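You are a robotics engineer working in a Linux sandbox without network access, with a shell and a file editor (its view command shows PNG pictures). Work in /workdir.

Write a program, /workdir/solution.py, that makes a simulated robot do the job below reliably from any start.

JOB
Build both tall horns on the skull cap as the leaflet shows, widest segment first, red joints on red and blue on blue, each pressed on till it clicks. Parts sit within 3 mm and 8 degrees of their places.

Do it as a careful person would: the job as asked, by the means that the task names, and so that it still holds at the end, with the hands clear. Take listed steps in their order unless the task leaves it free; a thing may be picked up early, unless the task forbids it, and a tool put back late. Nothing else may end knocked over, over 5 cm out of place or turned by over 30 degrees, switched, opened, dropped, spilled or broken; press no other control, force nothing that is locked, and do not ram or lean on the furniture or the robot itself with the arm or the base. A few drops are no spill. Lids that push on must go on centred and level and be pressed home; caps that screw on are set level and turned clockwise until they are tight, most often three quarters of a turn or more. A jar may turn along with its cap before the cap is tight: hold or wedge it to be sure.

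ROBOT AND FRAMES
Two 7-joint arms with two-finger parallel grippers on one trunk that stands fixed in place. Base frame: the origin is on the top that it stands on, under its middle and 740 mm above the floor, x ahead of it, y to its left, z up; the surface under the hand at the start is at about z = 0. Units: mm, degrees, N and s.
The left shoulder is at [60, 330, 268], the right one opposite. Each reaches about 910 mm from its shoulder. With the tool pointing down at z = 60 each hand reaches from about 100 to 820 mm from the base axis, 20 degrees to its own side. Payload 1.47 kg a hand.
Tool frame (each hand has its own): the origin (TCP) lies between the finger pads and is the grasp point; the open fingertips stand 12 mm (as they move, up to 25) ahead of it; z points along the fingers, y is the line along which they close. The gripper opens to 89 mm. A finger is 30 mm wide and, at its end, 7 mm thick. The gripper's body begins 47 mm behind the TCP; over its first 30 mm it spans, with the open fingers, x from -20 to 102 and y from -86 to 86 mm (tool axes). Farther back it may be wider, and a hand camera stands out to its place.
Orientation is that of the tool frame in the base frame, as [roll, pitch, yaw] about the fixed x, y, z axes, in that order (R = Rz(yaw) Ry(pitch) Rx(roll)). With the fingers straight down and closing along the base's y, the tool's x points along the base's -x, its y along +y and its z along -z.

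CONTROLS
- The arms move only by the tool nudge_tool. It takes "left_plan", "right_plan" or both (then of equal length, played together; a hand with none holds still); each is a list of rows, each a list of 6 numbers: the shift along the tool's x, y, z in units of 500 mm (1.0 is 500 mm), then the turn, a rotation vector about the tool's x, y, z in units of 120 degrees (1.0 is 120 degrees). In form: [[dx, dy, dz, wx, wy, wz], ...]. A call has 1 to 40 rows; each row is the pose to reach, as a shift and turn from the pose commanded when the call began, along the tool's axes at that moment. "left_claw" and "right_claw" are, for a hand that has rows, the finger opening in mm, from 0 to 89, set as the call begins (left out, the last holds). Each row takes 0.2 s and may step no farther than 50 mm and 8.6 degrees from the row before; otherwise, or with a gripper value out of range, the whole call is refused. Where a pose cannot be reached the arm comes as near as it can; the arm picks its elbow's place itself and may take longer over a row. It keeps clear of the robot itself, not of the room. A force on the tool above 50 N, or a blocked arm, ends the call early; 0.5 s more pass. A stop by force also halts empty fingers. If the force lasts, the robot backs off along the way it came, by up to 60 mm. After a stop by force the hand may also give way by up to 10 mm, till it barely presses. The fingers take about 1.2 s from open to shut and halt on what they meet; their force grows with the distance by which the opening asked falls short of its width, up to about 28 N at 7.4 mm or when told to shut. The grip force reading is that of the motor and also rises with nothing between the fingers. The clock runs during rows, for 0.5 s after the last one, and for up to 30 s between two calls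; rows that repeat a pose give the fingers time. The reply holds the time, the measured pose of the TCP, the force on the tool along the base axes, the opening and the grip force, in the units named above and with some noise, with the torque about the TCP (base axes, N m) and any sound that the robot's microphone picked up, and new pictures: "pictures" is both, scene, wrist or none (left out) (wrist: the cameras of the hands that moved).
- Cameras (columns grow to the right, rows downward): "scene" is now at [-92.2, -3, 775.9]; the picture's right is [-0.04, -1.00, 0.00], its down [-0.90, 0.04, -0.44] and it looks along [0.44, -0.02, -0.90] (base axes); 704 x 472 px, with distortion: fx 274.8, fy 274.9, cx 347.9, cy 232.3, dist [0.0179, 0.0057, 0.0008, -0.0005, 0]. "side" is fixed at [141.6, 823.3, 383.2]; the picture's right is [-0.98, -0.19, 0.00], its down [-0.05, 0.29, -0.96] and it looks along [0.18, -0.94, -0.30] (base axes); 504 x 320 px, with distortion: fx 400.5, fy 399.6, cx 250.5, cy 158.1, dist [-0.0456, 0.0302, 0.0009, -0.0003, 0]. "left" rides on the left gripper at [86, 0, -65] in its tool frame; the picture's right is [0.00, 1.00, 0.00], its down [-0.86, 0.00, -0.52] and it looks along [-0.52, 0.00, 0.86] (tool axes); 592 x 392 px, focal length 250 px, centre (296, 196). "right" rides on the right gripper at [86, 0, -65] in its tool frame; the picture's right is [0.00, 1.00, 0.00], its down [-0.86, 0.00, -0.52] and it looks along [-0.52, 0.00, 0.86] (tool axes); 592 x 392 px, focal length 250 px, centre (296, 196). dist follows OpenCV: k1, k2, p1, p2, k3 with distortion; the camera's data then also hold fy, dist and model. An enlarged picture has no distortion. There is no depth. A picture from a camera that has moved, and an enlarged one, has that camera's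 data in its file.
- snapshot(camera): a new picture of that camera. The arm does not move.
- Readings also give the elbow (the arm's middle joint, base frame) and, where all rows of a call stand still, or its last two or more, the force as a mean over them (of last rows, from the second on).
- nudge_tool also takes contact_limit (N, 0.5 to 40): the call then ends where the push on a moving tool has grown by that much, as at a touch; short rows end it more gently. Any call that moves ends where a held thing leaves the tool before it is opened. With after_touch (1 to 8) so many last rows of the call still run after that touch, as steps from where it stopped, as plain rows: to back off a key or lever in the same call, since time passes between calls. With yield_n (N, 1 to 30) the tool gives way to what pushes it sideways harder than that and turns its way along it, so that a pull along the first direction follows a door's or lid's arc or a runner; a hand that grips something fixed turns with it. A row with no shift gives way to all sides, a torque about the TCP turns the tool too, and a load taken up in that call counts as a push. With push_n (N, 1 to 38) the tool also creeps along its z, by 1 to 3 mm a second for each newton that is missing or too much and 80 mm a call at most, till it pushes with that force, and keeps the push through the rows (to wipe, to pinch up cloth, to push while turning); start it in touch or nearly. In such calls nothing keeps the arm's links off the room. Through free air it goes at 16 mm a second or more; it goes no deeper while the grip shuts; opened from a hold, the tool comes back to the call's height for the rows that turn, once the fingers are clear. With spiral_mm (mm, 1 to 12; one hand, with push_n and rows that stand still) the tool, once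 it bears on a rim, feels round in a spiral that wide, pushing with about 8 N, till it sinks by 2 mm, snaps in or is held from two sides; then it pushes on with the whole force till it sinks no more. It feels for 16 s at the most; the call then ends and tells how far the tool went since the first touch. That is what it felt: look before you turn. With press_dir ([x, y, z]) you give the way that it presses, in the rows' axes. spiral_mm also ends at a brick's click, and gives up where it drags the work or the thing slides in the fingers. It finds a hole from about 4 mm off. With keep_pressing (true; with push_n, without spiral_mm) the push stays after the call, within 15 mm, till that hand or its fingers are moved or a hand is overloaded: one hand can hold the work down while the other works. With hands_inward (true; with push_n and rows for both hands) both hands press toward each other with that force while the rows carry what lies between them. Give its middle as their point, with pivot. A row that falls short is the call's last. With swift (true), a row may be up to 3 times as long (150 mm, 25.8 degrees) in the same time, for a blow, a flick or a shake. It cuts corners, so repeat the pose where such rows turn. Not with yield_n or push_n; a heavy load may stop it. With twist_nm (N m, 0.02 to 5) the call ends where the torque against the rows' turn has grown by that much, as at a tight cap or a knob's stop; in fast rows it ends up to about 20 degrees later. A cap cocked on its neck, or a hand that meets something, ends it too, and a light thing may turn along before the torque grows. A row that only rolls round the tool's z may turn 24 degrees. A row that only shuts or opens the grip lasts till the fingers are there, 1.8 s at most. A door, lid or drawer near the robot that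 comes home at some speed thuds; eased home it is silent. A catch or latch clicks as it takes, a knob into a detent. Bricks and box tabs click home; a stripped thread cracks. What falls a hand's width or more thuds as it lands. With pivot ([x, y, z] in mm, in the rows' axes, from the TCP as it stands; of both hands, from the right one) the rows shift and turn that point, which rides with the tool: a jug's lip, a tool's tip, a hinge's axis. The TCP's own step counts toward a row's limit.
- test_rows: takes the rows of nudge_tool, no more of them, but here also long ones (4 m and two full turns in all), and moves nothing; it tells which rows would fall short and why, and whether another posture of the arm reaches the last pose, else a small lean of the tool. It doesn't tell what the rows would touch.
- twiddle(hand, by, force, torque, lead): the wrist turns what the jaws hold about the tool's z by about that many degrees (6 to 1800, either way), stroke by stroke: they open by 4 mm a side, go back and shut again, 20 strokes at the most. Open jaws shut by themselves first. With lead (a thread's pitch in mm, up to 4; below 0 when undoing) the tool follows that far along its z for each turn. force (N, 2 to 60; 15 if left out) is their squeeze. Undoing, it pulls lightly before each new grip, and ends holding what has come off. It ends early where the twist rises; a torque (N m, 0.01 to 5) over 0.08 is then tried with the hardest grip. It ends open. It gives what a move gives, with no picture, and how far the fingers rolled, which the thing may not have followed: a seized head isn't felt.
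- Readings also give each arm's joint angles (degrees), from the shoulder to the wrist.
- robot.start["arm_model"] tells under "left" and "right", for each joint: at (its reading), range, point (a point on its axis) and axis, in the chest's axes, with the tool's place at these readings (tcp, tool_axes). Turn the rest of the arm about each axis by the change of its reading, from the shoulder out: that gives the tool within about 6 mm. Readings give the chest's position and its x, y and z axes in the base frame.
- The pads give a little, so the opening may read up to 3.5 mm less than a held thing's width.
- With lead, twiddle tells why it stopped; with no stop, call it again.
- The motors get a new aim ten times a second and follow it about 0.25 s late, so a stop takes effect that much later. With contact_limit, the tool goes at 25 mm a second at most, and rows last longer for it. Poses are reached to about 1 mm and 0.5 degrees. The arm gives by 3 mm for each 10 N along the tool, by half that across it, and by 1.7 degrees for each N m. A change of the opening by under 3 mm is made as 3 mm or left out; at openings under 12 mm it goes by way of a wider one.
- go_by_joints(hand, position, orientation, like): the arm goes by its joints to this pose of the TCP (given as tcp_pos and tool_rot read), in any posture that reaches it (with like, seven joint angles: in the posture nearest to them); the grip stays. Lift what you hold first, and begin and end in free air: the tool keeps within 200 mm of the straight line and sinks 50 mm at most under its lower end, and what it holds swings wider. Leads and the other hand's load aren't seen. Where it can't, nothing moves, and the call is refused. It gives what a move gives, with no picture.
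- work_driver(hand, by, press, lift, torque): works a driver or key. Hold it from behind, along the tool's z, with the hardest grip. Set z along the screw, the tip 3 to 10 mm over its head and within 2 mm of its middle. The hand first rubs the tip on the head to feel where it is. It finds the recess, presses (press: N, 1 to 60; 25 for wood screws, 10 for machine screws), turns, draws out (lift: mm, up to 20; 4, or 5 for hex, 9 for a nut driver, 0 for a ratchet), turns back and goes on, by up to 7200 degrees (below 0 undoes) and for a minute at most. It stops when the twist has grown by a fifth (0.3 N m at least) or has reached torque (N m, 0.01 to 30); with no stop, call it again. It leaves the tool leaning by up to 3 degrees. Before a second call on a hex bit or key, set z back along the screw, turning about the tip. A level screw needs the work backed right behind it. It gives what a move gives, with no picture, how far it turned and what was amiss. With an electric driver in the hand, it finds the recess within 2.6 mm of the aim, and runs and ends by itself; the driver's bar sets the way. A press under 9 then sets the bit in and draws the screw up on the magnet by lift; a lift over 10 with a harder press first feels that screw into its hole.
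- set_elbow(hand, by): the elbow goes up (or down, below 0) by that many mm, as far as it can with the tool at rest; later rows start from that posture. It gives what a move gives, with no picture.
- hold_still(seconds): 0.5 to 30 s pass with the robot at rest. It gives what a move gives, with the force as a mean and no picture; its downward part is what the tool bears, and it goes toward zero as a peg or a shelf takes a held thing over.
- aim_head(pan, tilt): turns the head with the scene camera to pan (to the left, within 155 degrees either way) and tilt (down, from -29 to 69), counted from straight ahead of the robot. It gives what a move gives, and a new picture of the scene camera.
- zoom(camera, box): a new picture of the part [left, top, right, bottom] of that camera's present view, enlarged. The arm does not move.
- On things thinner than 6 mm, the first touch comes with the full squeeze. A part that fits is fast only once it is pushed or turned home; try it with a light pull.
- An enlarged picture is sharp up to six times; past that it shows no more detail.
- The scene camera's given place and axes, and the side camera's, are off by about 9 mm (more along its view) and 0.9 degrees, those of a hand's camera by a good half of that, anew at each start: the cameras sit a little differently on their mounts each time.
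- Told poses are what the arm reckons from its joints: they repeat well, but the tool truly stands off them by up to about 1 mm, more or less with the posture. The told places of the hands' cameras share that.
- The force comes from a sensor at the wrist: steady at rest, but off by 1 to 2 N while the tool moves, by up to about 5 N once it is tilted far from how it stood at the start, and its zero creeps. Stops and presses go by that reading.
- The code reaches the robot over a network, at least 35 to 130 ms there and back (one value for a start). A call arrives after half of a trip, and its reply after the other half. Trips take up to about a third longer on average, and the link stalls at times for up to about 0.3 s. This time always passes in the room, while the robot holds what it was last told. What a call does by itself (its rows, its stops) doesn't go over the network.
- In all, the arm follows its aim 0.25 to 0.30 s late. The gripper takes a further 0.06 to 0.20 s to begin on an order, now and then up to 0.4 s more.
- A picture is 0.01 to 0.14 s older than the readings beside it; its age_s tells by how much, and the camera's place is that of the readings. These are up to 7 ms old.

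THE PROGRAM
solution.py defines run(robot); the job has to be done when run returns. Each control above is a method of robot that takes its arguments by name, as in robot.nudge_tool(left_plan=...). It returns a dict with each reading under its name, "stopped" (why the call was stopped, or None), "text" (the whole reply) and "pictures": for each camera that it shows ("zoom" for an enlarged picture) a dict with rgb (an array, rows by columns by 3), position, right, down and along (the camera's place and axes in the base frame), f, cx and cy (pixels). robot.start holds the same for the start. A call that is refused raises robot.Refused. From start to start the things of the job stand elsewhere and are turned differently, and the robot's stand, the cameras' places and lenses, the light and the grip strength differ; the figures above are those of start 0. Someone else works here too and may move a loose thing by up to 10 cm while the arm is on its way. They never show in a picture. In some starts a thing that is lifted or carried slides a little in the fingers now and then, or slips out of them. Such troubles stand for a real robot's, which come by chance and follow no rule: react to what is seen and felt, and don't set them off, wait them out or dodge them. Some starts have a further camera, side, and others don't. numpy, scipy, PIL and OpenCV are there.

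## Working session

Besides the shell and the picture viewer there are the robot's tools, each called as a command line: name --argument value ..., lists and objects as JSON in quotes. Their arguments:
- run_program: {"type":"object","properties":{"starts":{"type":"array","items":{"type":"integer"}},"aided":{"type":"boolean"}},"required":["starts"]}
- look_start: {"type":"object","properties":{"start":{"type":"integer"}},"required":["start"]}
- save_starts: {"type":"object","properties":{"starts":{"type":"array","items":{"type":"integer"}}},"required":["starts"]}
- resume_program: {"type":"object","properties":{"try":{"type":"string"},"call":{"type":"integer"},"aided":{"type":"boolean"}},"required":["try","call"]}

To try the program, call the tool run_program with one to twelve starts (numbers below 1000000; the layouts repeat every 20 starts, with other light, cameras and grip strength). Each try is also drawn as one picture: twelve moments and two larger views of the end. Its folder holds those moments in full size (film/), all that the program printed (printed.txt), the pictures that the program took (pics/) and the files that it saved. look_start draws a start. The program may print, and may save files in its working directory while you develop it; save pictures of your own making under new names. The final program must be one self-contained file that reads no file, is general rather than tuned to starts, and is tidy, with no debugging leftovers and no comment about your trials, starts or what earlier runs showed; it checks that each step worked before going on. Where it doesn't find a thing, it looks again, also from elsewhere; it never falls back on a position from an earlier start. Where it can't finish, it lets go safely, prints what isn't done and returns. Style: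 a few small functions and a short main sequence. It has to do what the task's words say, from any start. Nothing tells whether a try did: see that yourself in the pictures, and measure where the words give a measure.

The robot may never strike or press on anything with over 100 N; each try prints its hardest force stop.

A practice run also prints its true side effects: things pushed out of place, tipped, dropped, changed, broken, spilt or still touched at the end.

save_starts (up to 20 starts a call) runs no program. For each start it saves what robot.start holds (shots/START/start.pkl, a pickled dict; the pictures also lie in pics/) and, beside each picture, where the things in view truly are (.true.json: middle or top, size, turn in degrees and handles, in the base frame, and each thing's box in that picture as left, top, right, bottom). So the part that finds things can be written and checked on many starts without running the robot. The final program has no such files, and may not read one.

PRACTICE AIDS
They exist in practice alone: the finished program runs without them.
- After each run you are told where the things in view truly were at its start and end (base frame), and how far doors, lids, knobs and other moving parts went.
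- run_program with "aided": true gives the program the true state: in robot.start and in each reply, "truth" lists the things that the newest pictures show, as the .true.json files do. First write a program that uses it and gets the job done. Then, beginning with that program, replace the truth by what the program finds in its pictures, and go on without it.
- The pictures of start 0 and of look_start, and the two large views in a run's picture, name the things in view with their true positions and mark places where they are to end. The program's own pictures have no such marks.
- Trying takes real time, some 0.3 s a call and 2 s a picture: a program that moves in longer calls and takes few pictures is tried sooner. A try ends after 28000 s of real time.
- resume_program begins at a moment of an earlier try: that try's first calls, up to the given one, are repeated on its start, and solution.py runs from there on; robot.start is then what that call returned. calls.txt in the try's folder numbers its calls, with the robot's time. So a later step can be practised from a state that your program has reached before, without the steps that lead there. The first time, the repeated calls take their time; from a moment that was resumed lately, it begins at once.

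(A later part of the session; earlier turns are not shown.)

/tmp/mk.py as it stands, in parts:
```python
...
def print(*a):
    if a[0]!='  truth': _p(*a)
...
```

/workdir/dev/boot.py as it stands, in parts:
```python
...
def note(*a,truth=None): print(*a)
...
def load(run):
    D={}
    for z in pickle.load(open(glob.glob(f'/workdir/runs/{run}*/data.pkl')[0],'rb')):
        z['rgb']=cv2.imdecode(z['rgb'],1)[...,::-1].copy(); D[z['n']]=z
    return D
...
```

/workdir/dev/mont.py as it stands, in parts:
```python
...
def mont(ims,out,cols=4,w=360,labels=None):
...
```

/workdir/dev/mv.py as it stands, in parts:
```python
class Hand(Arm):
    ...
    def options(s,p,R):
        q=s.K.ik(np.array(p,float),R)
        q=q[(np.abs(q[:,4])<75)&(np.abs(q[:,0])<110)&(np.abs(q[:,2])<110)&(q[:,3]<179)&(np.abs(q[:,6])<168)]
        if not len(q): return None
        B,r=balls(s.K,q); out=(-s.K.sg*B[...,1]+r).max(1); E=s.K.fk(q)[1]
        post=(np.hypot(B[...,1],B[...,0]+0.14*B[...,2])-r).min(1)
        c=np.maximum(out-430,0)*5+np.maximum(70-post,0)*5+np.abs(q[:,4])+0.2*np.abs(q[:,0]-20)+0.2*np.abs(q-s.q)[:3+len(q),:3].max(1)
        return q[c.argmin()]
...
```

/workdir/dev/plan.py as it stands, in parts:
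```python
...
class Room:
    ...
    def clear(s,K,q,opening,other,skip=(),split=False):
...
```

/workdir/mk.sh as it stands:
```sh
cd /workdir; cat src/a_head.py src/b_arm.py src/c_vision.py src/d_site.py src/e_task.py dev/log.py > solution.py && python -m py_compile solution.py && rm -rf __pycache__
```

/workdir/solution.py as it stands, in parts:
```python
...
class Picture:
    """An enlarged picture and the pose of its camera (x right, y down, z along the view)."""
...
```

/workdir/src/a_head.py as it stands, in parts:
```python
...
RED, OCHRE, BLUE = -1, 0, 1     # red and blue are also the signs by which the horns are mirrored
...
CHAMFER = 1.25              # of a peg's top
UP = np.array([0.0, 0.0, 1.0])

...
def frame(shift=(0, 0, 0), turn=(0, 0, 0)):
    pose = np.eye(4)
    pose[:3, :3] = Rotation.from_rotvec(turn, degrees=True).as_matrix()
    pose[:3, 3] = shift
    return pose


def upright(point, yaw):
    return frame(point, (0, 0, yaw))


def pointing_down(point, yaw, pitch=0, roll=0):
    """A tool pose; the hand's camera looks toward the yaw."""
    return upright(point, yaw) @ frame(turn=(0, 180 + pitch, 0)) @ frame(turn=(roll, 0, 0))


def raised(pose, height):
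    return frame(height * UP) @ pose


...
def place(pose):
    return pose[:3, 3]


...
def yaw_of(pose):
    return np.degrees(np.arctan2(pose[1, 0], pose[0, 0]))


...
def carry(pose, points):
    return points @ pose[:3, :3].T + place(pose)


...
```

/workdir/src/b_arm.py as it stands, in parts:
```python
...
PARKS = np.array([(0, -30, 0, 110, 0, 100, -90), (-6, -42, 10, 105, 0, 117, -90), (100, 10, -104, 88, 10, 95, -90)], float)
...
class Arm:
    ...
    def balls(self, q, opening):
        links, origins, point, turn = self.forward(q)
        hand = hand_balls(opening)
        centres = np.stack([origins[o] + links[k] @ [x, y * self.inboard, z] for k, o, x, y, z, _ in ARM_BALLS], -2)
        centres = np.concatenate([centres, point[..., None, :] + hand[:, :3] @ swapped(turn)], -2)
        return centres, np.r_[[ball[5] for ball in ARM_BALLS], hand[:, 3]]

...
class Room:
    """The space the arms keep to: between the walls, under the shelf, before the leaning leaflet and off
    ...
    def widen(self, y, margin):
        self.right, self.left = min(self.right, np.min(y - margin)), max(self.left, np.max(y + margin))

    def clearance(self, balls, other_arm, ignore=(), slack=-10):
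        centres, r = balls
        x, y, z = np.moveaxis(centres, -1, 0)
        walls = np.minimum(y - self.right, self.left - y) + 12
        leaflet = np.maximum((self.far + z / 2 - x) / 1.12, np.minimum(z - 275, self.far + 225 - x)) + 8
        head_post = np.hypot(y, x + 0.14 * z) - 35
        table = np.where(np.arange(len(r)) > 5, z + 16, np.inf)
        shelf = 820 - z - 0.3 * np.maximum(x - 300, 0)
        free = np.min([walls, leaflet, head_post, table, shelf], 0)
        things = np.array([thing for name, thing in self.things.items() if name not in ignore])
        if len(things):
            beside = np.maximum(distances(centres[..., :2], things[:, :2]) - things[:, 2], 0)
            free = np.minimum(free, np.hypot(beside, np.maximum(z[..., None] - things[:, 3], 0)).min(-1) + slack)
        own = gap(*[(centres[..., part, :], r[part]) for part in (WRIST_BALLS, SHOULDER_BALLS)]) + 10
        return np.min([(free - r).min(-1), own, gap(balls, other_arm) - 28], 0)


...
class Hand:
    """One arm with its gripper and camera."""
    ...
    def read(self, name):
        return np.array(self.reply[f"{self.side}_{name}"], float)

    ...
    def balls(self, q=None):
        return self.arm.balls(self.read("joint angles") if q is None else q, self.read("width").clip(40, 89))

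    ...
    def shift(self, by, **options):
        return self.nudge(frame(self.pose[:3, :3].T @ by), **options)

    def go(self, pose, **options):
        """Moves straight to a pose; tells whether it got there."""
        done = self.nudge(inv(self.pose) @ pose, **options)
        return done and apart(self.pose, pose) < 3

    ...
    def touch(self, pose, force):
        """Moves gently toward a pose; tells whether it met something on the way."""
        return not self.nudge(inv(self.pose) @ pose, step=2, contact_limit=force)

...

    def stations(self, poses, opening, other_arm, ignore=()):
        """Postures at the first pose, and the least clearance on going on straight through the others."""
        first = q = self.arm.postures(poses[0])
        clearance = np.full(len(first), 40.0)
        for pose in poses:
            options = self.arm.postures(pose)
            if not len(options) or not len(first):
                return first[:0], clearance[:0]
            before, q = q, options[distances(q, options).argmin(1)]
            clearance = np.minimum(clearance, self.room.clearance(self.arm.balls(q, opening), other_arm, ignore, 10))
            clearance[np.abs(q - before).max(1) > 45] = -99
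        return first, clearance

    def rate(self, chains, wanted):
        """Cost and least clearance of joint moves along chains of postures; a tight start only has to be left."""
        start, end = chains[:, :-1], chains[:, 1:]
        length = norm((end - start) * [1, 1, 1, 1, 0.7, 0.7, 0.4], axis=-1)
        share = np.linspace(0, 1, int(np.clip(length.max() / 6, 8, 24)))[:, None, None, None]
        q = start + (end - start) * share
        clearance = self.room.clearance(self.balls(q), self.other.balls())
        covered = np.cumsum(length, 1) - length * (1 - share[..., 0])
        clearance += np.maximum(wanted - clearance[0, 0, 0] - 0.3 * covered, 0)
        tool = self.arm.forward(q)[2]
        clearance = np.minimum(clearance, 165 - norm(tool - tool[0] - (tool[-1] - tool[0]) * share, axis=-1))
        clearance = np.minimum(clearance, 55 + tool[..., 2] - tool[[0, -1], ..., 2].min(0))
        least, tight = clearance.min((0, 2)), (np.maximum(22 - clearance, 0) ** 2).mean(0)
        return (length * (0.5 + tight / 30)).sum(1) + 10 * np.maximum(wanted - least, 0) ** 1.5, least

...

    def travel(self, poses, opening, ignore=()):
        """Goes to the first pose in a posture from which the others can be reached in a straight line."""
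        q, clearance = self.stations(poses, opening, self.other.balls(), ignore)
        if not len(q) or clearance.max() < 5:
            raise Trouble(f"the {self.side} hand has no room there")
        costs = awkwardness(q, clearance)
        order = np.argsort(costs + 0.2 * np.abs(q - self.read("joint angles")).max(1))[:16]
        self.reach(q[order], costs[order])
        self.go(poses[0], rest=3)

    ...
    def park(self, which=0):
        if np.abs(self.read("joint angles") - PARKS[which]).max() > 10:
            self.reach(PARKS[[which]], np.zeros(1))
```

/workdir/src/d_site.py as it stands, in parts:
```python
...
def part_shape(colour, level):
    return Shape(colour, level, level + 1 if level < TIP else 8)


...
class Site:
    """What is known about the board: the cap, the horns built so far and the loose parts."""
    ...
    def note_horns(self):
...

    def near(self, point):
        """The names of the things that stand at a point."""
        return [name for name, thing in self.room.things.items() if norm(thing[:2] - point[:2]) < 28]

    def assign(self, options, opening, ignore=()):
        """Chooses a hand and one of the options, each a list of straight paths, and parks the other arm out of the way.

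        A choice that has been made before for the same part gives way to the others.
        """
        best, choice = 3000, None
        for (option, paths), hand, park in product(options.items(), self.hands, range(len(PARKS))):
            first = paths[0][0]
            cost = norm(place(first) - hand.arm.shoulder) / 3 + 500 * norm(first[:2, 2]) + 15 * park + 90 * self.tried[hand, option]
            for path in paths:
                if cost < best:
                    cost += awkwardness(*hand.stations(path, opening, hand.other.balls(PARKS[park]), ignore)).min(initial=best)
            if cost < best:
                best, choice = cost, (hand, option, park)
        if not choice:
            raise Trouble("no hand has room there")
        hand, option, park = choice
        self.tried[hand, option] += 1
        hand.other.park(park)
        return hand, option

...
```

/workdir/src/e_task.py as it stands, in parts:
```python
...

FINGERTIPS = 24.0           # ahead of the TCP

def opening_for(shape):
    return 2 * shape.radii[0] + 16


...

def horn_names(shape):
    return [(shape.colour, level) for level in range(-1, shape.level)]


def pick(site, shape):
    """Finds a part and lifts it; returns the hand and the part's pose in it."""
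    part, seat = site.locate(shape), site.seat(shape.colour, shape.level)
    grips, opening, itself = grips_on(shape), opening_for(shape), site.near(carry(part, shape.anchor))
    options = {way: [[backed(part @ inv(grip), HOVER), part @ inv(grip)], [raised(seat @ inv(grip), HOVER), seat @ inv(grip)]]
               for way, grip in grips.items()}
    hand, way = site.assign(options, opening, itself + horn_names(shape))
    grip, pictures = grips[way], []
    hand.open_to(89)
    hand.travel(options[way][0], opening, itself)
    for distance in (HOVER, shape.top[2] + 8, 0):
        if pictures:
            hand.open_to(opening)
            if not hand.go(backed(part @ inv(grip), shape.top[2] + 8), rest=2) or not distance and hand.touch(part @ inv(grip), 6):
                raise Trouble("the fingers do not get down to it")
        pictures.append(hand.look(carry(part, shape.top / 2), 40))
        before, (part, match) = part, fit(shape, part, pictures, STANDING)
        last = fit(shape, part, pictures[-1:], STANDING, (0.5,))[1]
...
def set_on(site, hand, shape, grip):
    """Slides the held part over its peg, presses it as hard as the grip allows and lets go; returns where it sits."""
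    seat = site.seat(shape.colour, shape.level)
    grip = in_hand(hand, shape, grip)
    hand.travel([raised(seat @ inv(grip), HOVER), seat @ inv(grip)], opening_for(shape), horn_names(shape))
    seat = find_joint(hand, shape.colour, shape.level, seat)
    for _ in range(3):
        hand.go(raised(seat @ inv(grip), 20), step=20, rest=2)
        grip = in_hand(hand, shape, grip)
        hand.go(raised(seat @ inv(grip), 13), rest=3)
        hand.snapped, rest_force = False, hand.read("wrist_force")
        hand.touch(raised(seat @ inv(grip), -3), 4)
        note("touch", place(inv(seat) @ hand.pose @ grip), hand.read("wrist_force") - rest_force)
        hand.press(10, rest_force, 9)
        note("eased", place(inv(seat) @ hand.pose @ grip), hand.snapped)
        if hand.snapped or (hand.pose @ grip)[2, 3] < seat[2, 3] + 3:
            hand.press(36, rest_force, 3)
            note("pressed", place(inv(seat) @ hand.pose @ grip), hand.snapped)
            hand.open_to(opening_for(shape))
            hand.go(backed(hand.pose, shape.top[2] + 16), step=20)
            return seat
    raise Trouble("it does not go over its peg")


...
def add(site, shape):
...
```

```bash
cd /workdir && python - <<'E'
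import re
def sub(f,a,b):
    s=open(f).read(); assert s.count(a)==1,(f,a,s.count(a)); open(f,'w').write(s.replace(a,b))
f='src/b_arm.py'
sub(f,'''    def clearance(self, balls, other_arm, ignore=(), slack=-10):''','''    def near(self, point):
        """The names of the things that stand at a point."""
        return [name for name, thing in self.things.items() if norm(thing[:2] - point[:2]) < 28]

    def clearance(self, balls, other_arm, ignore=(), slack=-10):''')
sub(f,'''    def stations(self, poses, opening, other_arm, ignore=()):
        """Postures at the first pose, and the least clearance on going on straight through the others."""
''','''    def stations(self, poses, opening, other_arm):
        """Postures at the first pose, and the least clearance on going on straight to what stands at the last."""
        ignore = self.room.near(carry(poses[-1], FINGERTIPS * UP)) if len(poses) > 1 else ()
''')
sub(f,'def travel(self, poses, opening, ignore=()):','def travel(self, poses, opening):')
sub(f,'self.other.balls(), ignore)\n        if not len(q)','self.other.balls())\n        if not len(q)')
f='src/d_site.py'
sub(f,'''    def near(self, point):
        """The names of the things that stand at a point."""
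        return [name for name, thing in self.room.things.items() if norm(thing[:2] - point[:2]) < 28]

''','')
sub(f,'def assign(self, options, opening, ignore=()):','def assign(self, options, opening):')
sub(f,'hand.other.balls(PARKS[park]), ignore))','hand.other.balls(PARKS[park])))')
f='src/e_task.py'
sub(f,'''FINGERTIPS = 24.0           # ahead of the TCP

''','')
sub(f,'''def horn_names(shape):
    return [(shape.colour, level) for level in range(-1, shape.level)]


''','')
sub(f,'site.near(','site.room.near(')
sub(f,'site.assign(options, opening, itself + horn_names(shape))','site.assign(options, opening)')
sub(f,'hand.travel(options[way][0], opening, itself)','hand.travel(options[way][0], opening)')
sub(f,'opening_for(shape), horn_names(shape))','opening_for(shape))')
sub('src/a_head.py','UP = np.array','FINGERTIPS = 24.0           # ahead of the TCP\nUP = np.array')
E
grep -n "calibrated\|cap \[" runs/033_start0/notes.txt
cat > dev/resume.py <<'E'
"""usage: python dev/resume.py RUN CALL RED BLUE body.py -> solution.py that restores the site's state"""
import sys,os
exec(open('/workdir/dev/boot.py').read())
run_,call,red,blue,body=sys.argv[1:6]
D=load(run_); folder=glob.glob(f'/workdir/runs/{run_}*')[0]
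names={}
for l in open(folder+'/log.txt'):
    p=l.split()
    if len(p)>3 and p[1]=='zoom': names[int(p[0])]=p[3].strip("',")
mounts={}
for n,z in D.items():
    if names[n]!='scene' and norm(place(z['camera'])-[86,0,-65])<15: mounts[names[n]]=z['camera'].tolist()
corr=[z['camera'].tolist() for n,z in D.items() if names[n]=='scene' and n<=int(call)][-1]
import re
l=[l for l in open(folder+'/notes.txt') if '] cap [' in l][-1]
v=[float(x) for x in re.findall(r'-?\d+\.?\d*',l.split('cap')[1])]
state=f'''
def restored(robot):
    s=Site.__new__(Site); s.robot,s.room=robot,Room()
    r,l=s.hands=[Hand(robot,k,s.room) for k in ('right','left')]; r.other,l.other=l,r
    M={mounts}
    for h in s.hands: h.mount=np.array(M[h.side])
    data=robot.aim_head(pan=0,tilt=64)["pictures"]["scene"]
    camera=np.r_[np.transpose([data[key] for key in ("right", "down", "along", "position")]), [[0, 0, 0, 1]]]
    s.head,s.correction=Picture(data,camera),np.array({corr})
    s.cap=upright({v[:3]},{v[3]}); s.board={v[2]}-46; s.built={{RED:{red},BLUE:{blue}}}; s.tried=Counter()
    s.room.far=s.cap[0,3]+157; s.room.widen(s.cap[1,3]+np.array([-325,330]),128); s.room.things={{}}; s.note_horns()
    return s
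'''
src=''.join(open(f'/workdir/src/{f}.py').read() for f in ('a_head','b_arm','c_vision','d_site','e_task'))
open('/workdir/solution.py','w').write(src+state+open(body).read()+open('/workdir/dev/log.py').read())
E
cat > dev/t3.py <<'E'
def run(robot):
    site=restored(robot)
    for colour in (RED,BLUE):
        note("PART",6,colour)
        site.tried.clear()
        try: add(site,part_shape(colour,6))
        except Trouble as t: print("TROUBLE",t)
    site.park()
E
python dev/resume.py 033 636 6 6 dev/t3.py && python -m py_compile solution.py; tail -5 runs/033_start0/calls.txt | cut -c1-150
```

```text
1:[37] calibrated [ 3.4  1.5  8.4 -0.   0.1 -0.1  6.3  3.7 -0.4 -0.2] 14 0.30 
2:[40] cap [260.1  -9.8  55.6] 0.02 
3:[72] calibrated [-3.   1.2 12.3  0.2  0.4  0.5 -0.2 -0.6 -0.1 -0.3] 14 0.35 
4:[75] cap [259.9 -10.5  55.5] -0.24 
638 829.9 s zoom
639 829.9 s zoom
640 832.8 s go_by_joints
641 834.2 s nudge_tool
642 834.2 s zoom
```

resume_program --try "033_start0" --call 637 --aided true

```text
start 0: the program ran to its end; ended at 934 s after 60 calls; force stops 0; side effects: th blue6 is still touched; picture: runs/034_start0/film.png
truly, at the start (base frame, mm): red-jointed horn segment middle [365.0, 230.0, 27.0], turned -81.0 degrees; red-jointed horn segment middle [274.0, 281.0, 27.0], turned -62.0 degrees; red-jointed horn segment middle [194.0, 164.0, 27.0], turned -71.0 degrees; red-jointed horn segment middle [363.0, 320.0, 26.0], turned -109.0 degrees; red-jointed horn segment middle [195.0, 254.0, 26.0], turned -104.0 degrees; red-jointed horn segment middle [361.0, 144.0, 26.0], turned -64.0 degrees; red-jointed horn tip middle [283.0, 183.0, 36.0], turned -125.0 degrees; blue-jointed horn segment middle [275.0, -300.0, 27.0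], turned -67.0 degrees; blue-jointed horn segment middle [361.0, -161.0, 27.0], turned -69.0 degrees; blue-jointed horn segment middle [361.0, -339.0, 27.0], turned -92.0 degrees; blue-jointed horn segment middle [278.0, -210.0, 26.0], turned -104.0 degrees; blue-jointed horn segment middle [366.0, -255.0, 26.0], turned -105.0 degrees; blue-jointed horn segment middle [194.0, -274.0, 26.0], turned -107.0 degrees; blue-jointed horn tip middle [200.0, -181.0, 36.0], turned -94.0 degrees; tall horn leaflet middle [543.0, -53.0, 133.0], turned -96.0 degrees; skull cap middle [260.0, -10.0, 37.0], turned -90.0 degrees
truly, at the end (base frame, mm): red-jointed horn segment middle [262.0, 35.0, 73.0], turned -90.0 degrees; red-jointed horn segment middle [263.0, 39.0, 100.0], turned -87.0 degrees; red-jointed horn segment middle [265.0, 46.0, 127.0], turned -90.0 degrees; red-jointed horn segment middle [269.0, 57.0, 153.0], turned -90.0 degrees; red-jointed horn segment middle [275.0, 69.0, 180.0], turned -89.0 degrees; red-jointed horn segment middle [282.0, 80.0, 207.0], turned -89.0 degrees; red-jointed horn tip middle [284.0, 183.0, 36.0], turned -125.0 degrees; blue-jointed horn segment middle [263.0, -57.0, 73.0], turned -90.0 degrees; blue-jointed horn segment middle [264.0, -60.0, 100.0], turned -90.0 degrees; blue-jointed horn segment middle [267.0, -68.0, 127.0], turned -89.0 degrees; blue-jointed horn segment middle [271.0, -78.0, 153.0], turned -89.0 degrees; blue-jointed horn segment middle [277.0, -91.0, 180.0], turned -90.0 degrees; blue-jointed horn segment middle [284.0, -101.0, 207.0], turned -90.0 degrees; blue-jointed horn tip middle [361.0, 328.0, 437.0], turned -149.0 degrees; bath lid middle [296.0, 500.0, 42.0], turned -90.0 degrees
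TROUBLE the left arm finds no clear way
TROUBLE it does not go over its peg
calls 60 clock 934.0
```

```bash
cd /workdir && cat runs/034_start0/log.txt | cut -c1-250
```

```text
1 aim_head {'pan': 0, 'tilt': 64} -> 830.9 [359.1, -330.2, 436.5] [-179.8, -0.1, 89.8] F [-0.1, 0.2, -0.6] M [-0.03, 0.0, -0.03] w 88.7 q [-1, -30, 1, 110, 0, 100, -90] []
   # PART 6 -1 
2 zoom {'camera': 'scene', 'box': [163, 168, 365, 295]}
3 zoom {'camera': 'scene', 'box': [328, 168, 531, 295]}
4 go_by_joints {'hand': 'left', 'position': [280.7, 260.5, 136.5], 'like': [-1.6, -47.8, 21.0, 168.9, 18.2, 58.2, -87.0], 'orientation': [180.0, 0.0, -90.0]} -> 833.9 [281.4, 259.9, 137.2] [179.9, 0.1, -90.2] F [0.4, -1.0, 0.3] M [0.15, 0.06, -0.01] 
5 nudge_tool {'left_plan': [-0.6, 0.7, 0.7, 0.1, 0.1, -0.2, 4]} -> 835.3 [280.5, 260.8, 136.1] [179.9, 0.1, -89.7] F [0.1, -0.7, 0.4] M [0.1, 0.01, 0.0] w 88.7 q [0, -47, 20, 169, 17, 58, -86] []
6 zoom {'camera': 'left', 'box': [170, 0, 427, 127]}
   # locate [ 280.7  180.5   36.5] 16.32 12.62 [ 279.4  185.8    9.6] 53.79 0.52 
   # PART 6 1 
7 go_by_joints {'hand': 'left', 'position': [358.8, 330.0, 437.0], 'like': [0.0, -30.0, 0.0, 110.0, 0.0, 100.0, -90.0], 'orientation': [180.0, 0.0, -90.0]} -> 855.9 [359.1, 329.7, 437.2] [180.0, 0.0, -89.8] F [0.0, -0.7, 0.1] M [0.1, 0.0, 0.0] w 88.7
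8 zoom {'camera': 'scene', 'box': [163, 168, 365, 295]}
9 zoom {'camera': 'scene', 'box': [328, 168, 531, 295]}
10 go_by_joints {'hand': 'right', 'position': [254.2, -238.6, 136.5], 'like': [1.6, -55.1, 26.1, 171.1, 23.8, 63.2, -129.0], 'orientation': [180.0, 0.0, 135.0]} -> 858.3 [254.2, -238.5, 136.0] [179.9, 0.2, 135.1] F [0.1, 0.1, -0.7] M [-0.02, 0.02, -0
11 nudge_tool {'right_plan': [-0.1, -0.0, -0.5, 0.1, 0.2, 0.1, 4]} -> 859.6 [254.3, -238.6, 136.9] [-179.8, -0.2, 135.1] F [0.2, 0.2, -0.5] M [-0.05, 0.02, -0.02] w 88.7 q [3, -54, 25, 171, 22, 63, -128] []
12 zoom {'camera': 'right', 'box': [166, 0, 414, 128]}
   # locate [ 197.7 -182.    36.5] 15.99 12.75 [ 196.2 -180.2    9.4] -93.37 0.60 
13 go_by_joints {'hand': 'right', 'position': [358.8, -330.0, 437.0], 'like': [0.0, -30.0, 0.0, 110.0, 0.0, 100.0, -90.0], 'orientation': [180.0, 0.0, 90.0]} -> 862.4 [358.6, -330.3, 437.4] [179.9, 0.1, 90.0] F [0.2, 0.2, -0.4] M [-0.04, 0.03, -0.02]
14 go_by_joints {'hand': 'left', 'position': [83.1, 151.4, 215.8], 'like': [10.2, -46.1, 51.4, 142.8, 24.5, 107.0, -26.4], 'orientation': [175.0, 34.9, -67.6]} -> 869.1 [83.3, 151.7, 216.3] [175.0, 35.0, -67.4] F [0.3, -0.8, 0.3] M [0.12, 0.07, -0.05
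15 go_by_joints {'hand': 'left', 'position': [81.5, -38.0, 133.0], 'like': [53.3, 5.0, 31.0, 126.7, 2.7, 69.5, 10.6], 'orientation': [179.2, 21.1, -72.8]} -> 870.9 [82.0, -37.8, 133.1] [179.1, 21.5, -72.8] F [0.1, -0.7, 0.3] M [0.11, 0.03, -0.04] w 8
16 go_by_joints {'hand': 'left', 'position': [198.0, -181.8, 116.9], 'like': [59.9, 19.4, 16.2, 112.0, -7.2, 49.4, 48.0], 'orientation': [-180.0, -0.2, -31.9]} -> 872.5 [197.8, -182.3, 117.2] [-179.9, 0.1, -31.9] F [-0.4, -0.3, 0.1] M [0.05, -0.06, -
17 nudge_tool {'left_plan': [-0.1, -0.6, 0.3, -0.1, 0.3, 0.0, 4]} -> 873.9 [198.7, -180.9, 117.3] [179.9, -0.6, -32.0] F [0.0, -0.5, 0.3] M [0.07, -0.01, 0.0] w 88.7 q [58, 19, 18, 113, -8, 49, 49] []
18 zoom {'camera': 'left', 'box': [199, 116, 395, 246]}
   # pick left (0, 0, -1) 80 [ 194.9 -180.4    9.4] -93.45 0.69 0.69 | true [201.0, -181.0, 36.0] yaw err 0.6 tilt 0 z [9.0, 63.0]
19 nudge_tool {'left_plan': [0.0, 0.0, 0.0, 0.0, 0.0, 0.0, 5], 'left_claw': 36.53702714150624} -> 876.3 [198.6, -181.0, 117.2] [179.9, -0.6, -32.0] F [-0.2, -0.6, 0.4] M [0.09, -0.03, 0.0] w 36.4 q [58, 19, 18, 112, -8, 49, 49] []
20 nudge_tool {'left_plan': [-1.3, 1.9, 18.3, 0.1, -0.4, 0.0, 3]} -> 877.5 [196.7, -182.3, 98.0] [-179.9, 0.1, -32.0] F [-0.2, -0.7, 0.4] M [0.11, -0.03, 0.0] w 36.4 q [59, 22, 18, 112, -9, 47, 49] []
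21 zoom {'camera': 'left', 'box': [185, 123, 405, 270]}
   # pick left (0, 0, -1) 62.00 [ 195.  -180.4    9.3] -95.12 0.41 0.42 | true [201.0, -181.0, 36.0] yaw err -1.1 tilt 0 z [9.0, 63.0]
22 nudge_tool {'left_plan': [0.1, -0.2, -0.8, -0.1, 0.1, 1.7, 3]} -> 878.8 [196.7, -182.3, 99.3] [-179.9, 0.1, -33.5] F [-0.1, -0.4, 0.3] M [0.06, -0.01, -0.01] w 36.4 q [58, 22, 18, 112, -9, 47, 48] []
23 nudge_tool {'contact_limit': 6, 'left_plan': [0.3, -0.1, 62.5, -0.1, 0.1, 0.2, 33]} -> 886.0 [197.3, -182.8, 36.7] [179.9, 0.0, -33.8] F [0.2, -0.7, 0.5] M [0.1, 0.03, 0.0] w 36.4 q [60, 28, 16, 114, -12, 39, 49] []
24 zoom {'camera': 'left', 'box': [119, 173, 474, 392]}
   # pick left (0, 0, -1) 0 [ 194.9 -180.5    9.3] -94.86 0.42 0.46 | true [201.0, -181.0, 36.0] yaw err -0.9 tilt 0 z [9.0, 63.0]
25 nudge_tool {'left_plan': [0.0, 0.0, 0.0, 0.0, 0.0, 0.0, 5], 'left_claw': 0.0} -> 888.3 [197.2, -182.9, 36.9] [179.9, 0.0, -33.8] F [-0.1, -1.0, 0.5] M [0.14, -0.02, 0.0] w 21.2 q [60, 28, 16, 114, -12, 39, 49] []
26 nudge_tool {'left_plan': [0.0, 0.1, -80.0, 0.0, 0.0, 0.0, 5]} -> 889.9 [196.9, -181.4, 117.0] [179.7, -0.2, -33.8] F [0.0, -0.8, 0.2] M [0.12, -0.01, -0.01] w 21.2 q [58, 19, 19, 112, -8, 49, 47] []
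27 zoom {'camera': 'left', 'box': [119, 174, 475, 392]}
   #   in hand [ 0.4 -0.3  0. ] [-0.  -0.1  0.3] 0.62 | true [200.0, -181.0, 116.0] yaw err -1.5 tilt 0 z [89.0, 143.0]
   #   in hand [ 0.6 -0.3  0.1] [ 0.2 -1.  -0.1] 0.66 | true [200.0, -181.0, 116.0] yaw err -1.9 tilt 0 z [89.0, 143.0]
28 go_by_joints {'hand': 'left', 'position': [230.6, -198.6, 340.8], 'like': [30.4, 6.1, 45.3, 97.1, -8.3, 65.9, 39.4], 'orientation': [174.8, -12.3, -37.6]} -> 893.2 [230.8, -198.7, 340.6] [174.7, -12.4, -37.6] F [-0.2, -0.7, 0.3] M [0.1, -0.05, 0.0
29 go_by_joints {'hand': 'left', 'position': [288.3, -109.1, 324.9], 'like': [-3.5, 8.2, 70.8, 97.4, -7.9, 79.9, 39.0], 'orientation': [-180.0, -0.1, -29.5]} -> 894.6 [288.2, -108.8, 324.5] [-179.8, -0.1, -29.7] F [0.1, -1.0, 0.2] M [0.14, 0.01, 0.0]
30 nudge_tool {'left_plan': [0.2, 0.2, -0.4, -0.2, -0.0, -0.2, 4]} -> 896.0 [288.2, -110.0, 324.5] [179.8, -0.3, -29.2] F [-0.1, -1.1, 0.0] M [0.15, -0.03, 0.0] w 21.2 q [-1, 7, 68, 98, -6, 79, 38] []
31 zoom {'camera': 'left', 'box': [222, 129, 371, 228]}
   # joint [ 0.2  1.4 -0. ] [ 0. -0.  0.] 0.51 
32 nudge_tool {'left_plan': [0.7, -1.6, 59.6, 0.2, -0.2, 0.3, 5]} -> 897.6 [289.9, -108.9, 265.4] [179.9, 0.1, -29.7] F [0.0, -0.8, 0.5] M [0.13, 0.0, -0.01] w 21.2 q [0, 9, 66, 106, -8, 70, 39] []
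33 zoom {'camera': 'left', 'box': [121, 174, 476, 392]}
   #   in hand [-0.  -0.1  0. ] [-0.  -0.   0.2] 0.60 | true [294.0, -108.0, 265.0] yaw err -1.3 tilt 0 z [238.0, 292.0]
   #   in hand [ 0.2  0.1  0.3] [ 0.4 -0.8 -0.2] 0.64 | true [294.0, -108.0, 265.0] yaw err -1.6 tilt 0 z [238.0, 292.0]
34 nudge_tool {'left_plan': [0.2, 0.4, 7.6, 0.2, 0.2, -0.0, 4]} -> 899.1 [290.4, -109.2, 257.5] [179.9, 0.1, -29.7] F [-0.1, -0.9, 0.2] M [0.13, -0.01, 0.0] w 21.2 q [0, 9, 66, 107, -9, 69, 39] []
35 nudge_tool {'contact_limit': 4, 'left_plan': [-0.4, 0.4, 15.7, 0.2, 0.2, -0.0, 9]} -> 900.9 [289.3, -109.4, 250.3] [-179.8, -0.2, -29.7] F [0.0, -0.4, 0.0] M [0.12, 0.03, 0.0] w 21.2 q [1, 9, 66, 108, -10, 68, 40] ["stopped in row 6 (left hand): t
   # touch [ 0.1 -0.4  5.5] [ 0.1  0.5 -0.2] 
36 nudge_tool {'left_plan': [-0.0, -0.1, 3.0, 0.0, 0.0, 0.0, 5]} -> 902.5 [289.6, -109.4, 250.2] [-179.9, -0.4, -29.7] F [0.2, -1.2, 3.5] M [0.09, 0.05, 0.0] w 21.2 q [0, 9, 66, 108, -9, 68, 40] []
37 nudge_tool {'left_plan': [0.1, 0.0, 2.6, 0.0, 0.0, 0.0, 4]} -> 903.9 [289.8, -109.9, 249.8] [180.0, -0.5, -29.7] F [-0.8, 0.1, 8.7] M [0.14, 0.06, -0.01] w 21.2 q [0, 9, 66, 108, -10, 68, 40] []
38 nudge_tool {'left_plan': [-0.2, -0.1, 1.0, 0.0, 0.0, 0.0, 3]} -> 905.0 [289.9, -110.3, 249.5] [-179.9, -0.5, -29.7] F [-0.4, 0.4, 10.9] M [0.18, 0.02, -0.01] w 21.2 q [1, 9, 66, 108, -10, 68, 40] []
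39 nudge_tool {'left_plan': [1.2, 0.7, -5.9, 0.0, 0.0, 0.0, 3]} -> 906.3 [289.9, -109.7, 249.8] [-179.8, -0.3, -29.7] F [-0.4, -0.4, 0.7] M [0.16, 0.03, 0.0] w 21.2 q [1, 9, 66, 108, -10, 68, 40] []
   # eased [ 0.4  0.2  4.9] False 
40 nudge_tool {'left_plan': [-0.2, -0.3, -15.0, -0.1, -0.2, -0.0, 3]} -> 907.4 [290.1, -109.3, 265.5] [-180.0, 0.3, -29.7] F [-0.2, -1.1, 0.2] M [0.16, -0.04, -0.01] w 21.2 q [0, 9, 66, 106, -8, 71, 39] []
41 zoom {'camera': 'left', 'box': [121, 174, 476, 392]}
   #   in hand [ 0. -0.  0.] [-0.  -0.   0.2] 0.61 | true [294.0, -109.0, 265.0] yaw err -1.1 tilt 1 z [238.0, 292.0]
   #   in hand [ 0.2  0.2  0.3] [ 0.2 -0.7 -0.3] 0.64 | true [294.0, -109.0, 265.0] yaw err -1.5 tilt 1 z [238.0, 292.0]
42 nudge_tool {'left_plan': [-0.2, 0.2, 7.7, 0.1, 0.3, 0.1, 4]} -> 908.9 [290.2, -109.3, 257.7] [-179.8, -0.1, -29.7] F [0.1, -0.5, 0.3] M [0.08, 0.01, 0.0] w 21.2 q [1, 9, 65, 107, -9, 69, 39] []
43 nudge_tool {'contact_limit': 4, 'left_plan': [-0.3, 0.3, 15.9, -0.1, -0.1, 0.1, 9]} -> 910.7 [289.7, -109.9, 250.6] [-179.8, -0.1, -29.7] F [0.0, -0.6, 0.7] M [0.11, -0.01, 0.0] w 21.2 q [1, 10, 65, 108, -10, 68, 40] ["stopped in row 6 (left hand)
   # touch [ 0.6 -0.1  5.8] [-0.1 -0.1  0.4] 
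44 nudge_tool {'left_plan': [-0.0, 0.0, 3.0, 0.0, 0.0, 0.0, 5]} -> 912.3 [290.1, -109.9, 250.5] [-179.9, -0.3, -29.7] F [0.3, -1.3, 4.0] M [0.08, 0.01, -0.01] w 21.2 q [1, 9, 65, 108, -9, 68, 40] []
45 nudge_tool {'left_plan': [0.1, 0.1, 2.5, 0.0, 0.0, 0.0, 4]} -> 913.7 [290.2, -110.7, 249.8] [-179.9, -0.3, -29.8] F [-0.9, 0.6, 9.5] M [0.13, 0.06, -0.01] w 21.2 q [1, 10, 65, 108, -10, 68, 40] []
46 nudge_tool {'left_plan': [-0.3, -0.1, 0.8, 0.0, 0.0, 0.0, 3]} -> 914.9 [289.4, -110.9, 249.2] [-179.8, -0.3, -29.7] F [-0.9, 0.8, 9.5] M [0.17, 0.05, -0.01] w 21.2 q [1, 10, 65, 108, -10, 68, 40] []
47 nudge_tool {'left_plan': [-0.3, -0.1, 0.8, 0.0, 0.0, 0.0, 3]} -> 916.0 [289.4, -110.9, 249.2] [-179.8, -0.3, -29.7] F [-1.0, 0.7, 9.5] M [0.18, 0.04, -0.01] w 21.2 q [1, 10, 65, 108, -10, 68, 40] []
48 nudge_tool {'left_plan': [-0.3, -0.1, 0.8, 0.0, 0.0, 0.0, 3]} -> 917.2 [289.2, -110.8, 248.8] [-179.9, -0.3, -29.7] F [-1.0, 1.1, 11.5] M [0.18, 0.06, -0.01] w 21.2 q [1, 10, 65, 108, -10, 68, 40] []
49 nudge_tool {'left_plan': [0.8, 1.2, -6.2, 0.0, 0.0, 0.0, 3]} -> 918.4 [289.0, -109.6, 249.2] [-179.7, -0.1, -29.7] F [-0.8, 0.5, 1.2] M [0.16, 0.01, -0.01] w 21.2 q [2, 10, 65, 108, -10, 68, 40] []
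   # eased [ 0.2 -0.8  4.4] False 
50 nudge_tool {'left_plan': [0.6, -0.7, -15.6, -0.2, -0.1, 0.1, 3]} -> 919.5 [289.7, -110.4, 264.4] [-179.8, -0.1, -29.7] F [0.0, -0.7, 0.0] M [0.11, 0.0, -0.01] w 21.2 q [1, 9, 65, 106, -9, 70, 39] []
51 zoom {'camera': 'left', 'box': [121, 174, 476, 392]}
   #   in hand [ 0.  0.  0.] [ 0.  -0.   0.1] 0.62 | true [293.0, -110.0, 264.0] yaw err -1.0 tilt 0 z [237.0, 291.0]
   #   in hand [ 0.2  0.3  0.3] [ 0.1 -0.4 -0.2] 0.63 | true [293.0, -110.0, 264.0] yaw err -1.3 tilt 0 z [237.0, 291.0]
52 nudge_tool {'left_plan': [-0.4, -1.0, 6.6, -0.1, -0.1, 0.2, 4]} -> 921.0 [289.7, -109.0, 257.8] [179.8, -0.3, -30.2] F [0.0, -0.9, 0.5] M [0.13, -0.01, 0.0] w 21.2 q [1, 8, 65, 108, -8, 69, 38] []
53 nudge_tool {'contact_limit': 4, 'left_plan': [0.2, 0.2, 16.0, 0.3, -0.3, -0.3, 10]} -> 923.0 [290.6, -109.7, 250.6] [-180.0, 0.3, -29.7] F [-0.2, -0.9, 1.1] M [0.15, -0.01, -0.01] w 21.2 q [2, 10, 64, 108, -9, 68, 40] ["stopped in row 7 (left hand
   # touch [ 0.4  0.6  5.8] [-0.2  0.   0.6] 
54 nudge_tool {'left_plan': [-0.0, 0.0, 3.0, 0.0, 0.0, 0.0, 5]} -> 924.6 [290.8, -109.9, 250.4] [179.9, 0.1, -29.8] F [-0.8, -0.9, 5.8] M [0.11, -0.02, 0.0] w 21.2 q [2, 10, 64, 108, -9, 68, 39] []
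55 nudge_tool {'left_plan': [-0.1, 0.1, 1.8, 0.0, 0.0, 0.0, 4]} -> 926.0 [290.5, -110.5, 250.1] [179.9, 0.1, -29.8] F [-1.0, 0.3, 8.9] M [0.13, 0.05, -0.01] w 21.2 q [2, 10, 64, 108, -9, 68, 40] []
56 nudge_tool {'left_plan': [-0.3, -0.1, 1.1, 0.0, 0.0, 0.0, 3]} -> 927.1 [290.1, -110.7, 249.9] [179.9, 0.0, -29.7] F [-0.3, 0.7, 9.2] M [0.11, 0.03, -0.01] w 21.2 q [2, 10, 64, 108, -9, 68, 40] []
57 nudge_tool {'left_plan': [-0.2, -0.2, 1.0, 0.0, 0.0, 0.0, 3]} -> 928.3 [290.3, -110.5, 249.8] [179.8, 0.0, -29.8] F [-1.0, -0.1, 10.5] M [0.1, 0.05, -0.01] w 21.2 q [2, 10, 64, 108, -9, 68, 39] []
58 nudge_tool {'left_plan': [-0.3, -0.0, 0.8, 0.0, 0.0, 0.0, 3]} -> 929.5 [289.8, -110.3, 249.0] [179.8, 0.0, -29.8] F [-1.2, 0.1, 11.7] M [0.14, 0.04, -0.01] w 21.2 q [2, 9, 64, 108, -9, 68, 39] []
59 nudge_tool {'left_plan': [0.5, 1.2, -6.1, 0.0, 0.0, 0.0, 3]} -> 930.7 [289.5, -109.8, 249.3] [180.0, 0.3, -29.7] F [-0.9, 0.2, 0.9] M [0.14, 0.02, -0.01] w 21.2 q [2, 10, 64, 108, -9, 68, 40] []
   # eased [ 0.5 -0.5  4.5] False 
60 go_by_joints {'hand': 'left', 'position': [358.8, 330.0, 437.0], 'like': [0.0, -30.0, 0.0, 110.0, 0.0, 100.0, -90.0], 'orientation': [180.0, 0.0, -90.0]} -> 934.0 [358.2, 330.1, 436.8] [-179.8, 0.0, -89.7] F [0.0, -0.7, 0.0] M [0.11, -0.01, -0.01]
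```

View /workdir/runs/034_start0/film.png

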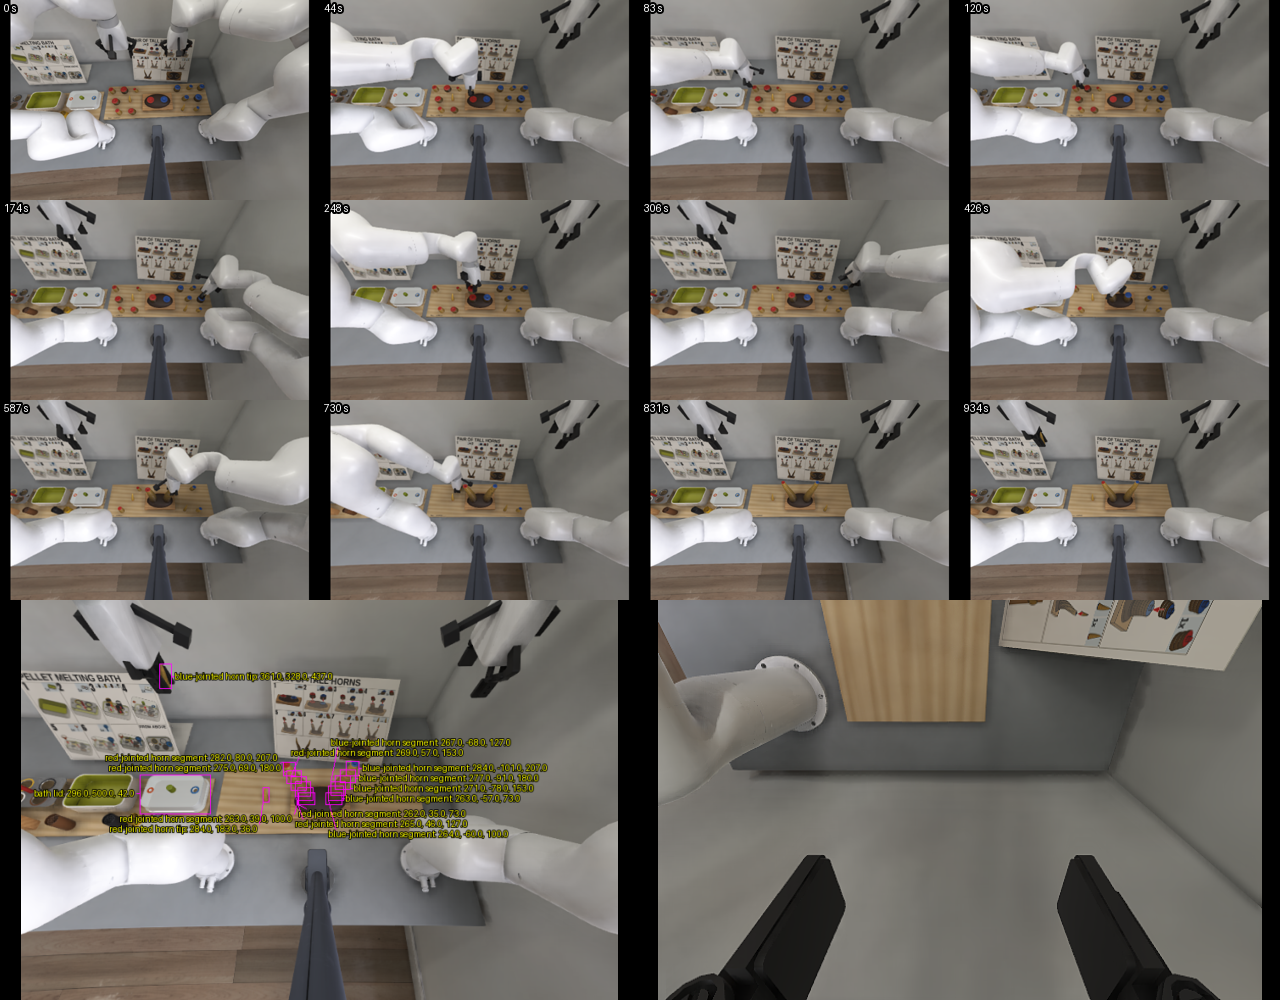

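```bash
cd /workdir && cat > /tmp/b2.py <<'E'
exec(open('/workdir/dev/boot.py').read())
D=load('034')
mont([D[n]['rgb'] for n in (12,18,21,24,27,31,33,41)],'/tmp/m.png',cols=3,w=520,labels=(12,18,21,24,27,31,33,41))
E
python /tmp/b2.py
```

```text
(no output)
```

View /tmp/m.png

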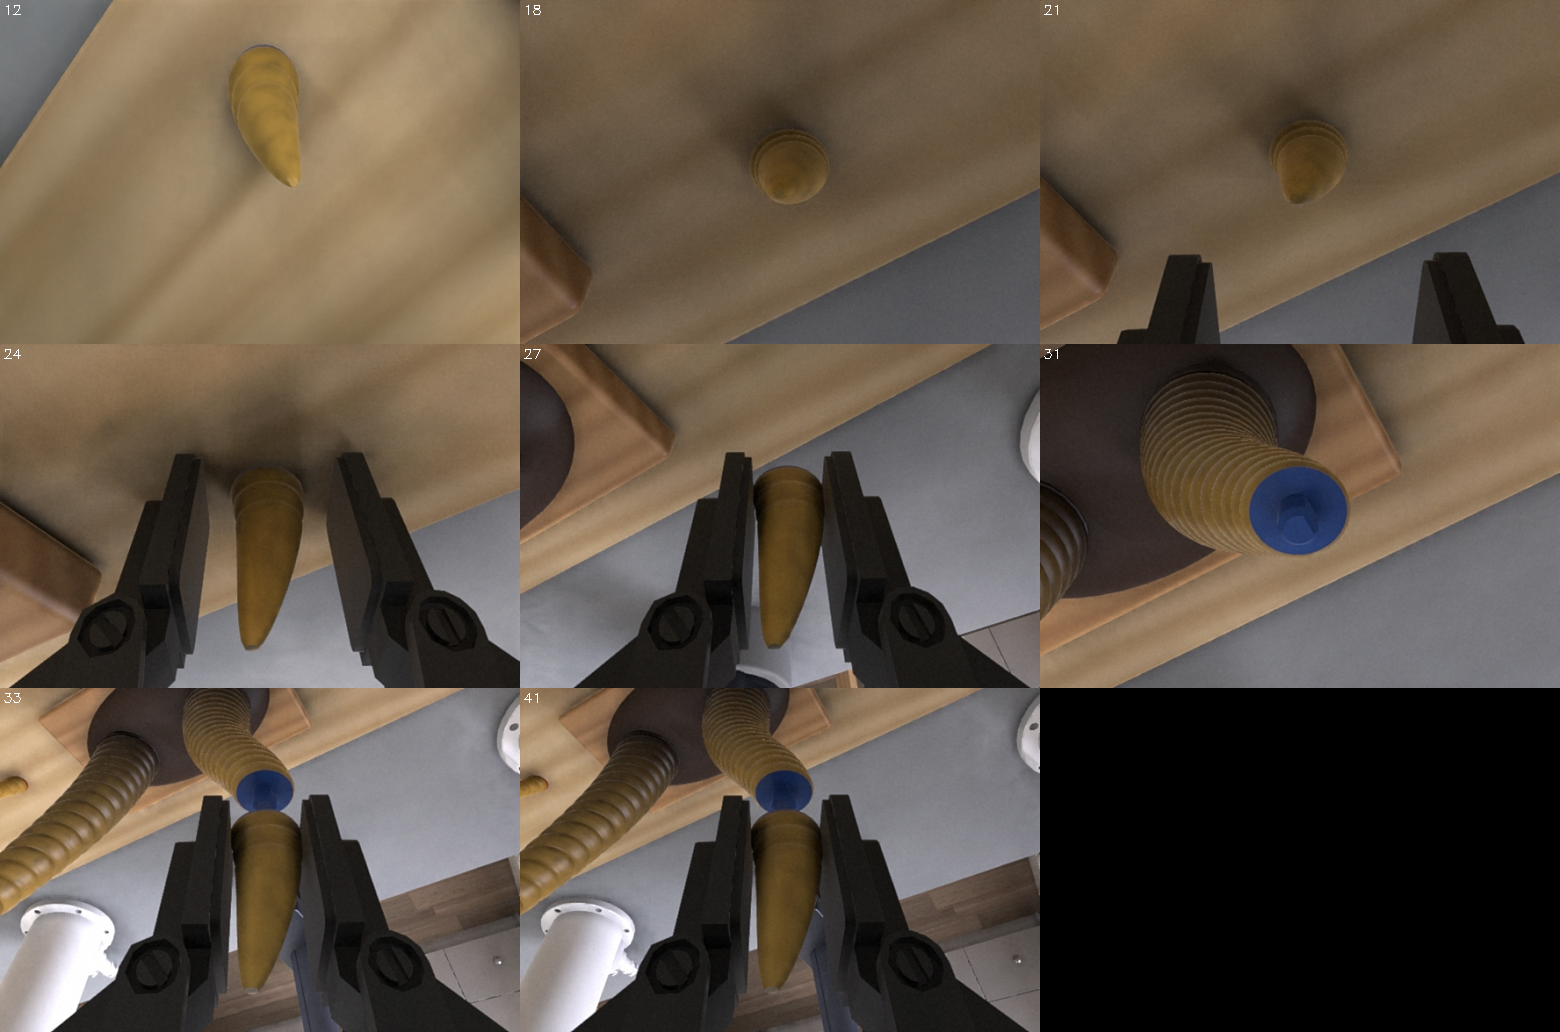

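```bash
cd /workdir && tail -28 runs/034_start0/calls.txt | head -4; cat > dev/t4.py <<'E'
def run(robot):
    site=restored(robot); hand=site.hands[1]
    hand.reply=robot.hold_still(seconds=0.5)
    base=hand.pose
    foot=place(base)-27.5*UP
    base=frame(place(base))@frame(turn=(0,0,0))@pointing_down((0,0,0),yaw_of(base)+180)
    for dyaw,dx,dy in [(0,0,0),(0,1,0),(0,-1,0),(0,0,1),(0,0,-1),(0,2,0),(0,-2,0),(0,0,2),(0,0,-2),(4,0,0),(-4,0,0),(8,0,0),(-8,0,0)]:
        p=frame((dx,dy,0))@base@frame(turn=(0,0,-dyaw))
        hand.go(p,rest=3); rest=hand.read("wrist_force")
        hand.touch(raised(p,-15),3)
        a=place(hand.pose)
        hand.shift(-1.5*UP,rest=3)
        note(dyaw,dx,dy,a-place(base),place(hand.pose)-place(base),hand.read("wrist_force")-rest,yaw_of(hand.pose))
        hand.go(p,rest=1)
E
python dev/resume.py 033 636 6 6 dev/t4.py; python - <<'E'
exec(open('/workdir/dev/boot.py').read())
D=load('034'); im=D[31]['rgb']; print(im.shape)
h,w=im.shape[:2]; c=im[int(h*.3):int(h*.68),int(w*.37):int(w*.63)]
c=cv2.resize(c,None,fx=4,fy=4,interpolation=cv2.INTER_CUBIC).astype(float)
cv2.imwrite('/tmp/m.png',np.clip(c*1.9,0,255)[...,::-1])
E
```

```text
670 897.6 s zoom
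671 899.1 s nudge_tool
672 900.9 s nudge_tool
673 902.5 s nudge_tool
(392, 592, 3)[ WARN:0@0.285] global loadsave.cpp:1063 imwrite_ Unsupported depth image for selected encoder is fallbacked to CV_8U.
```

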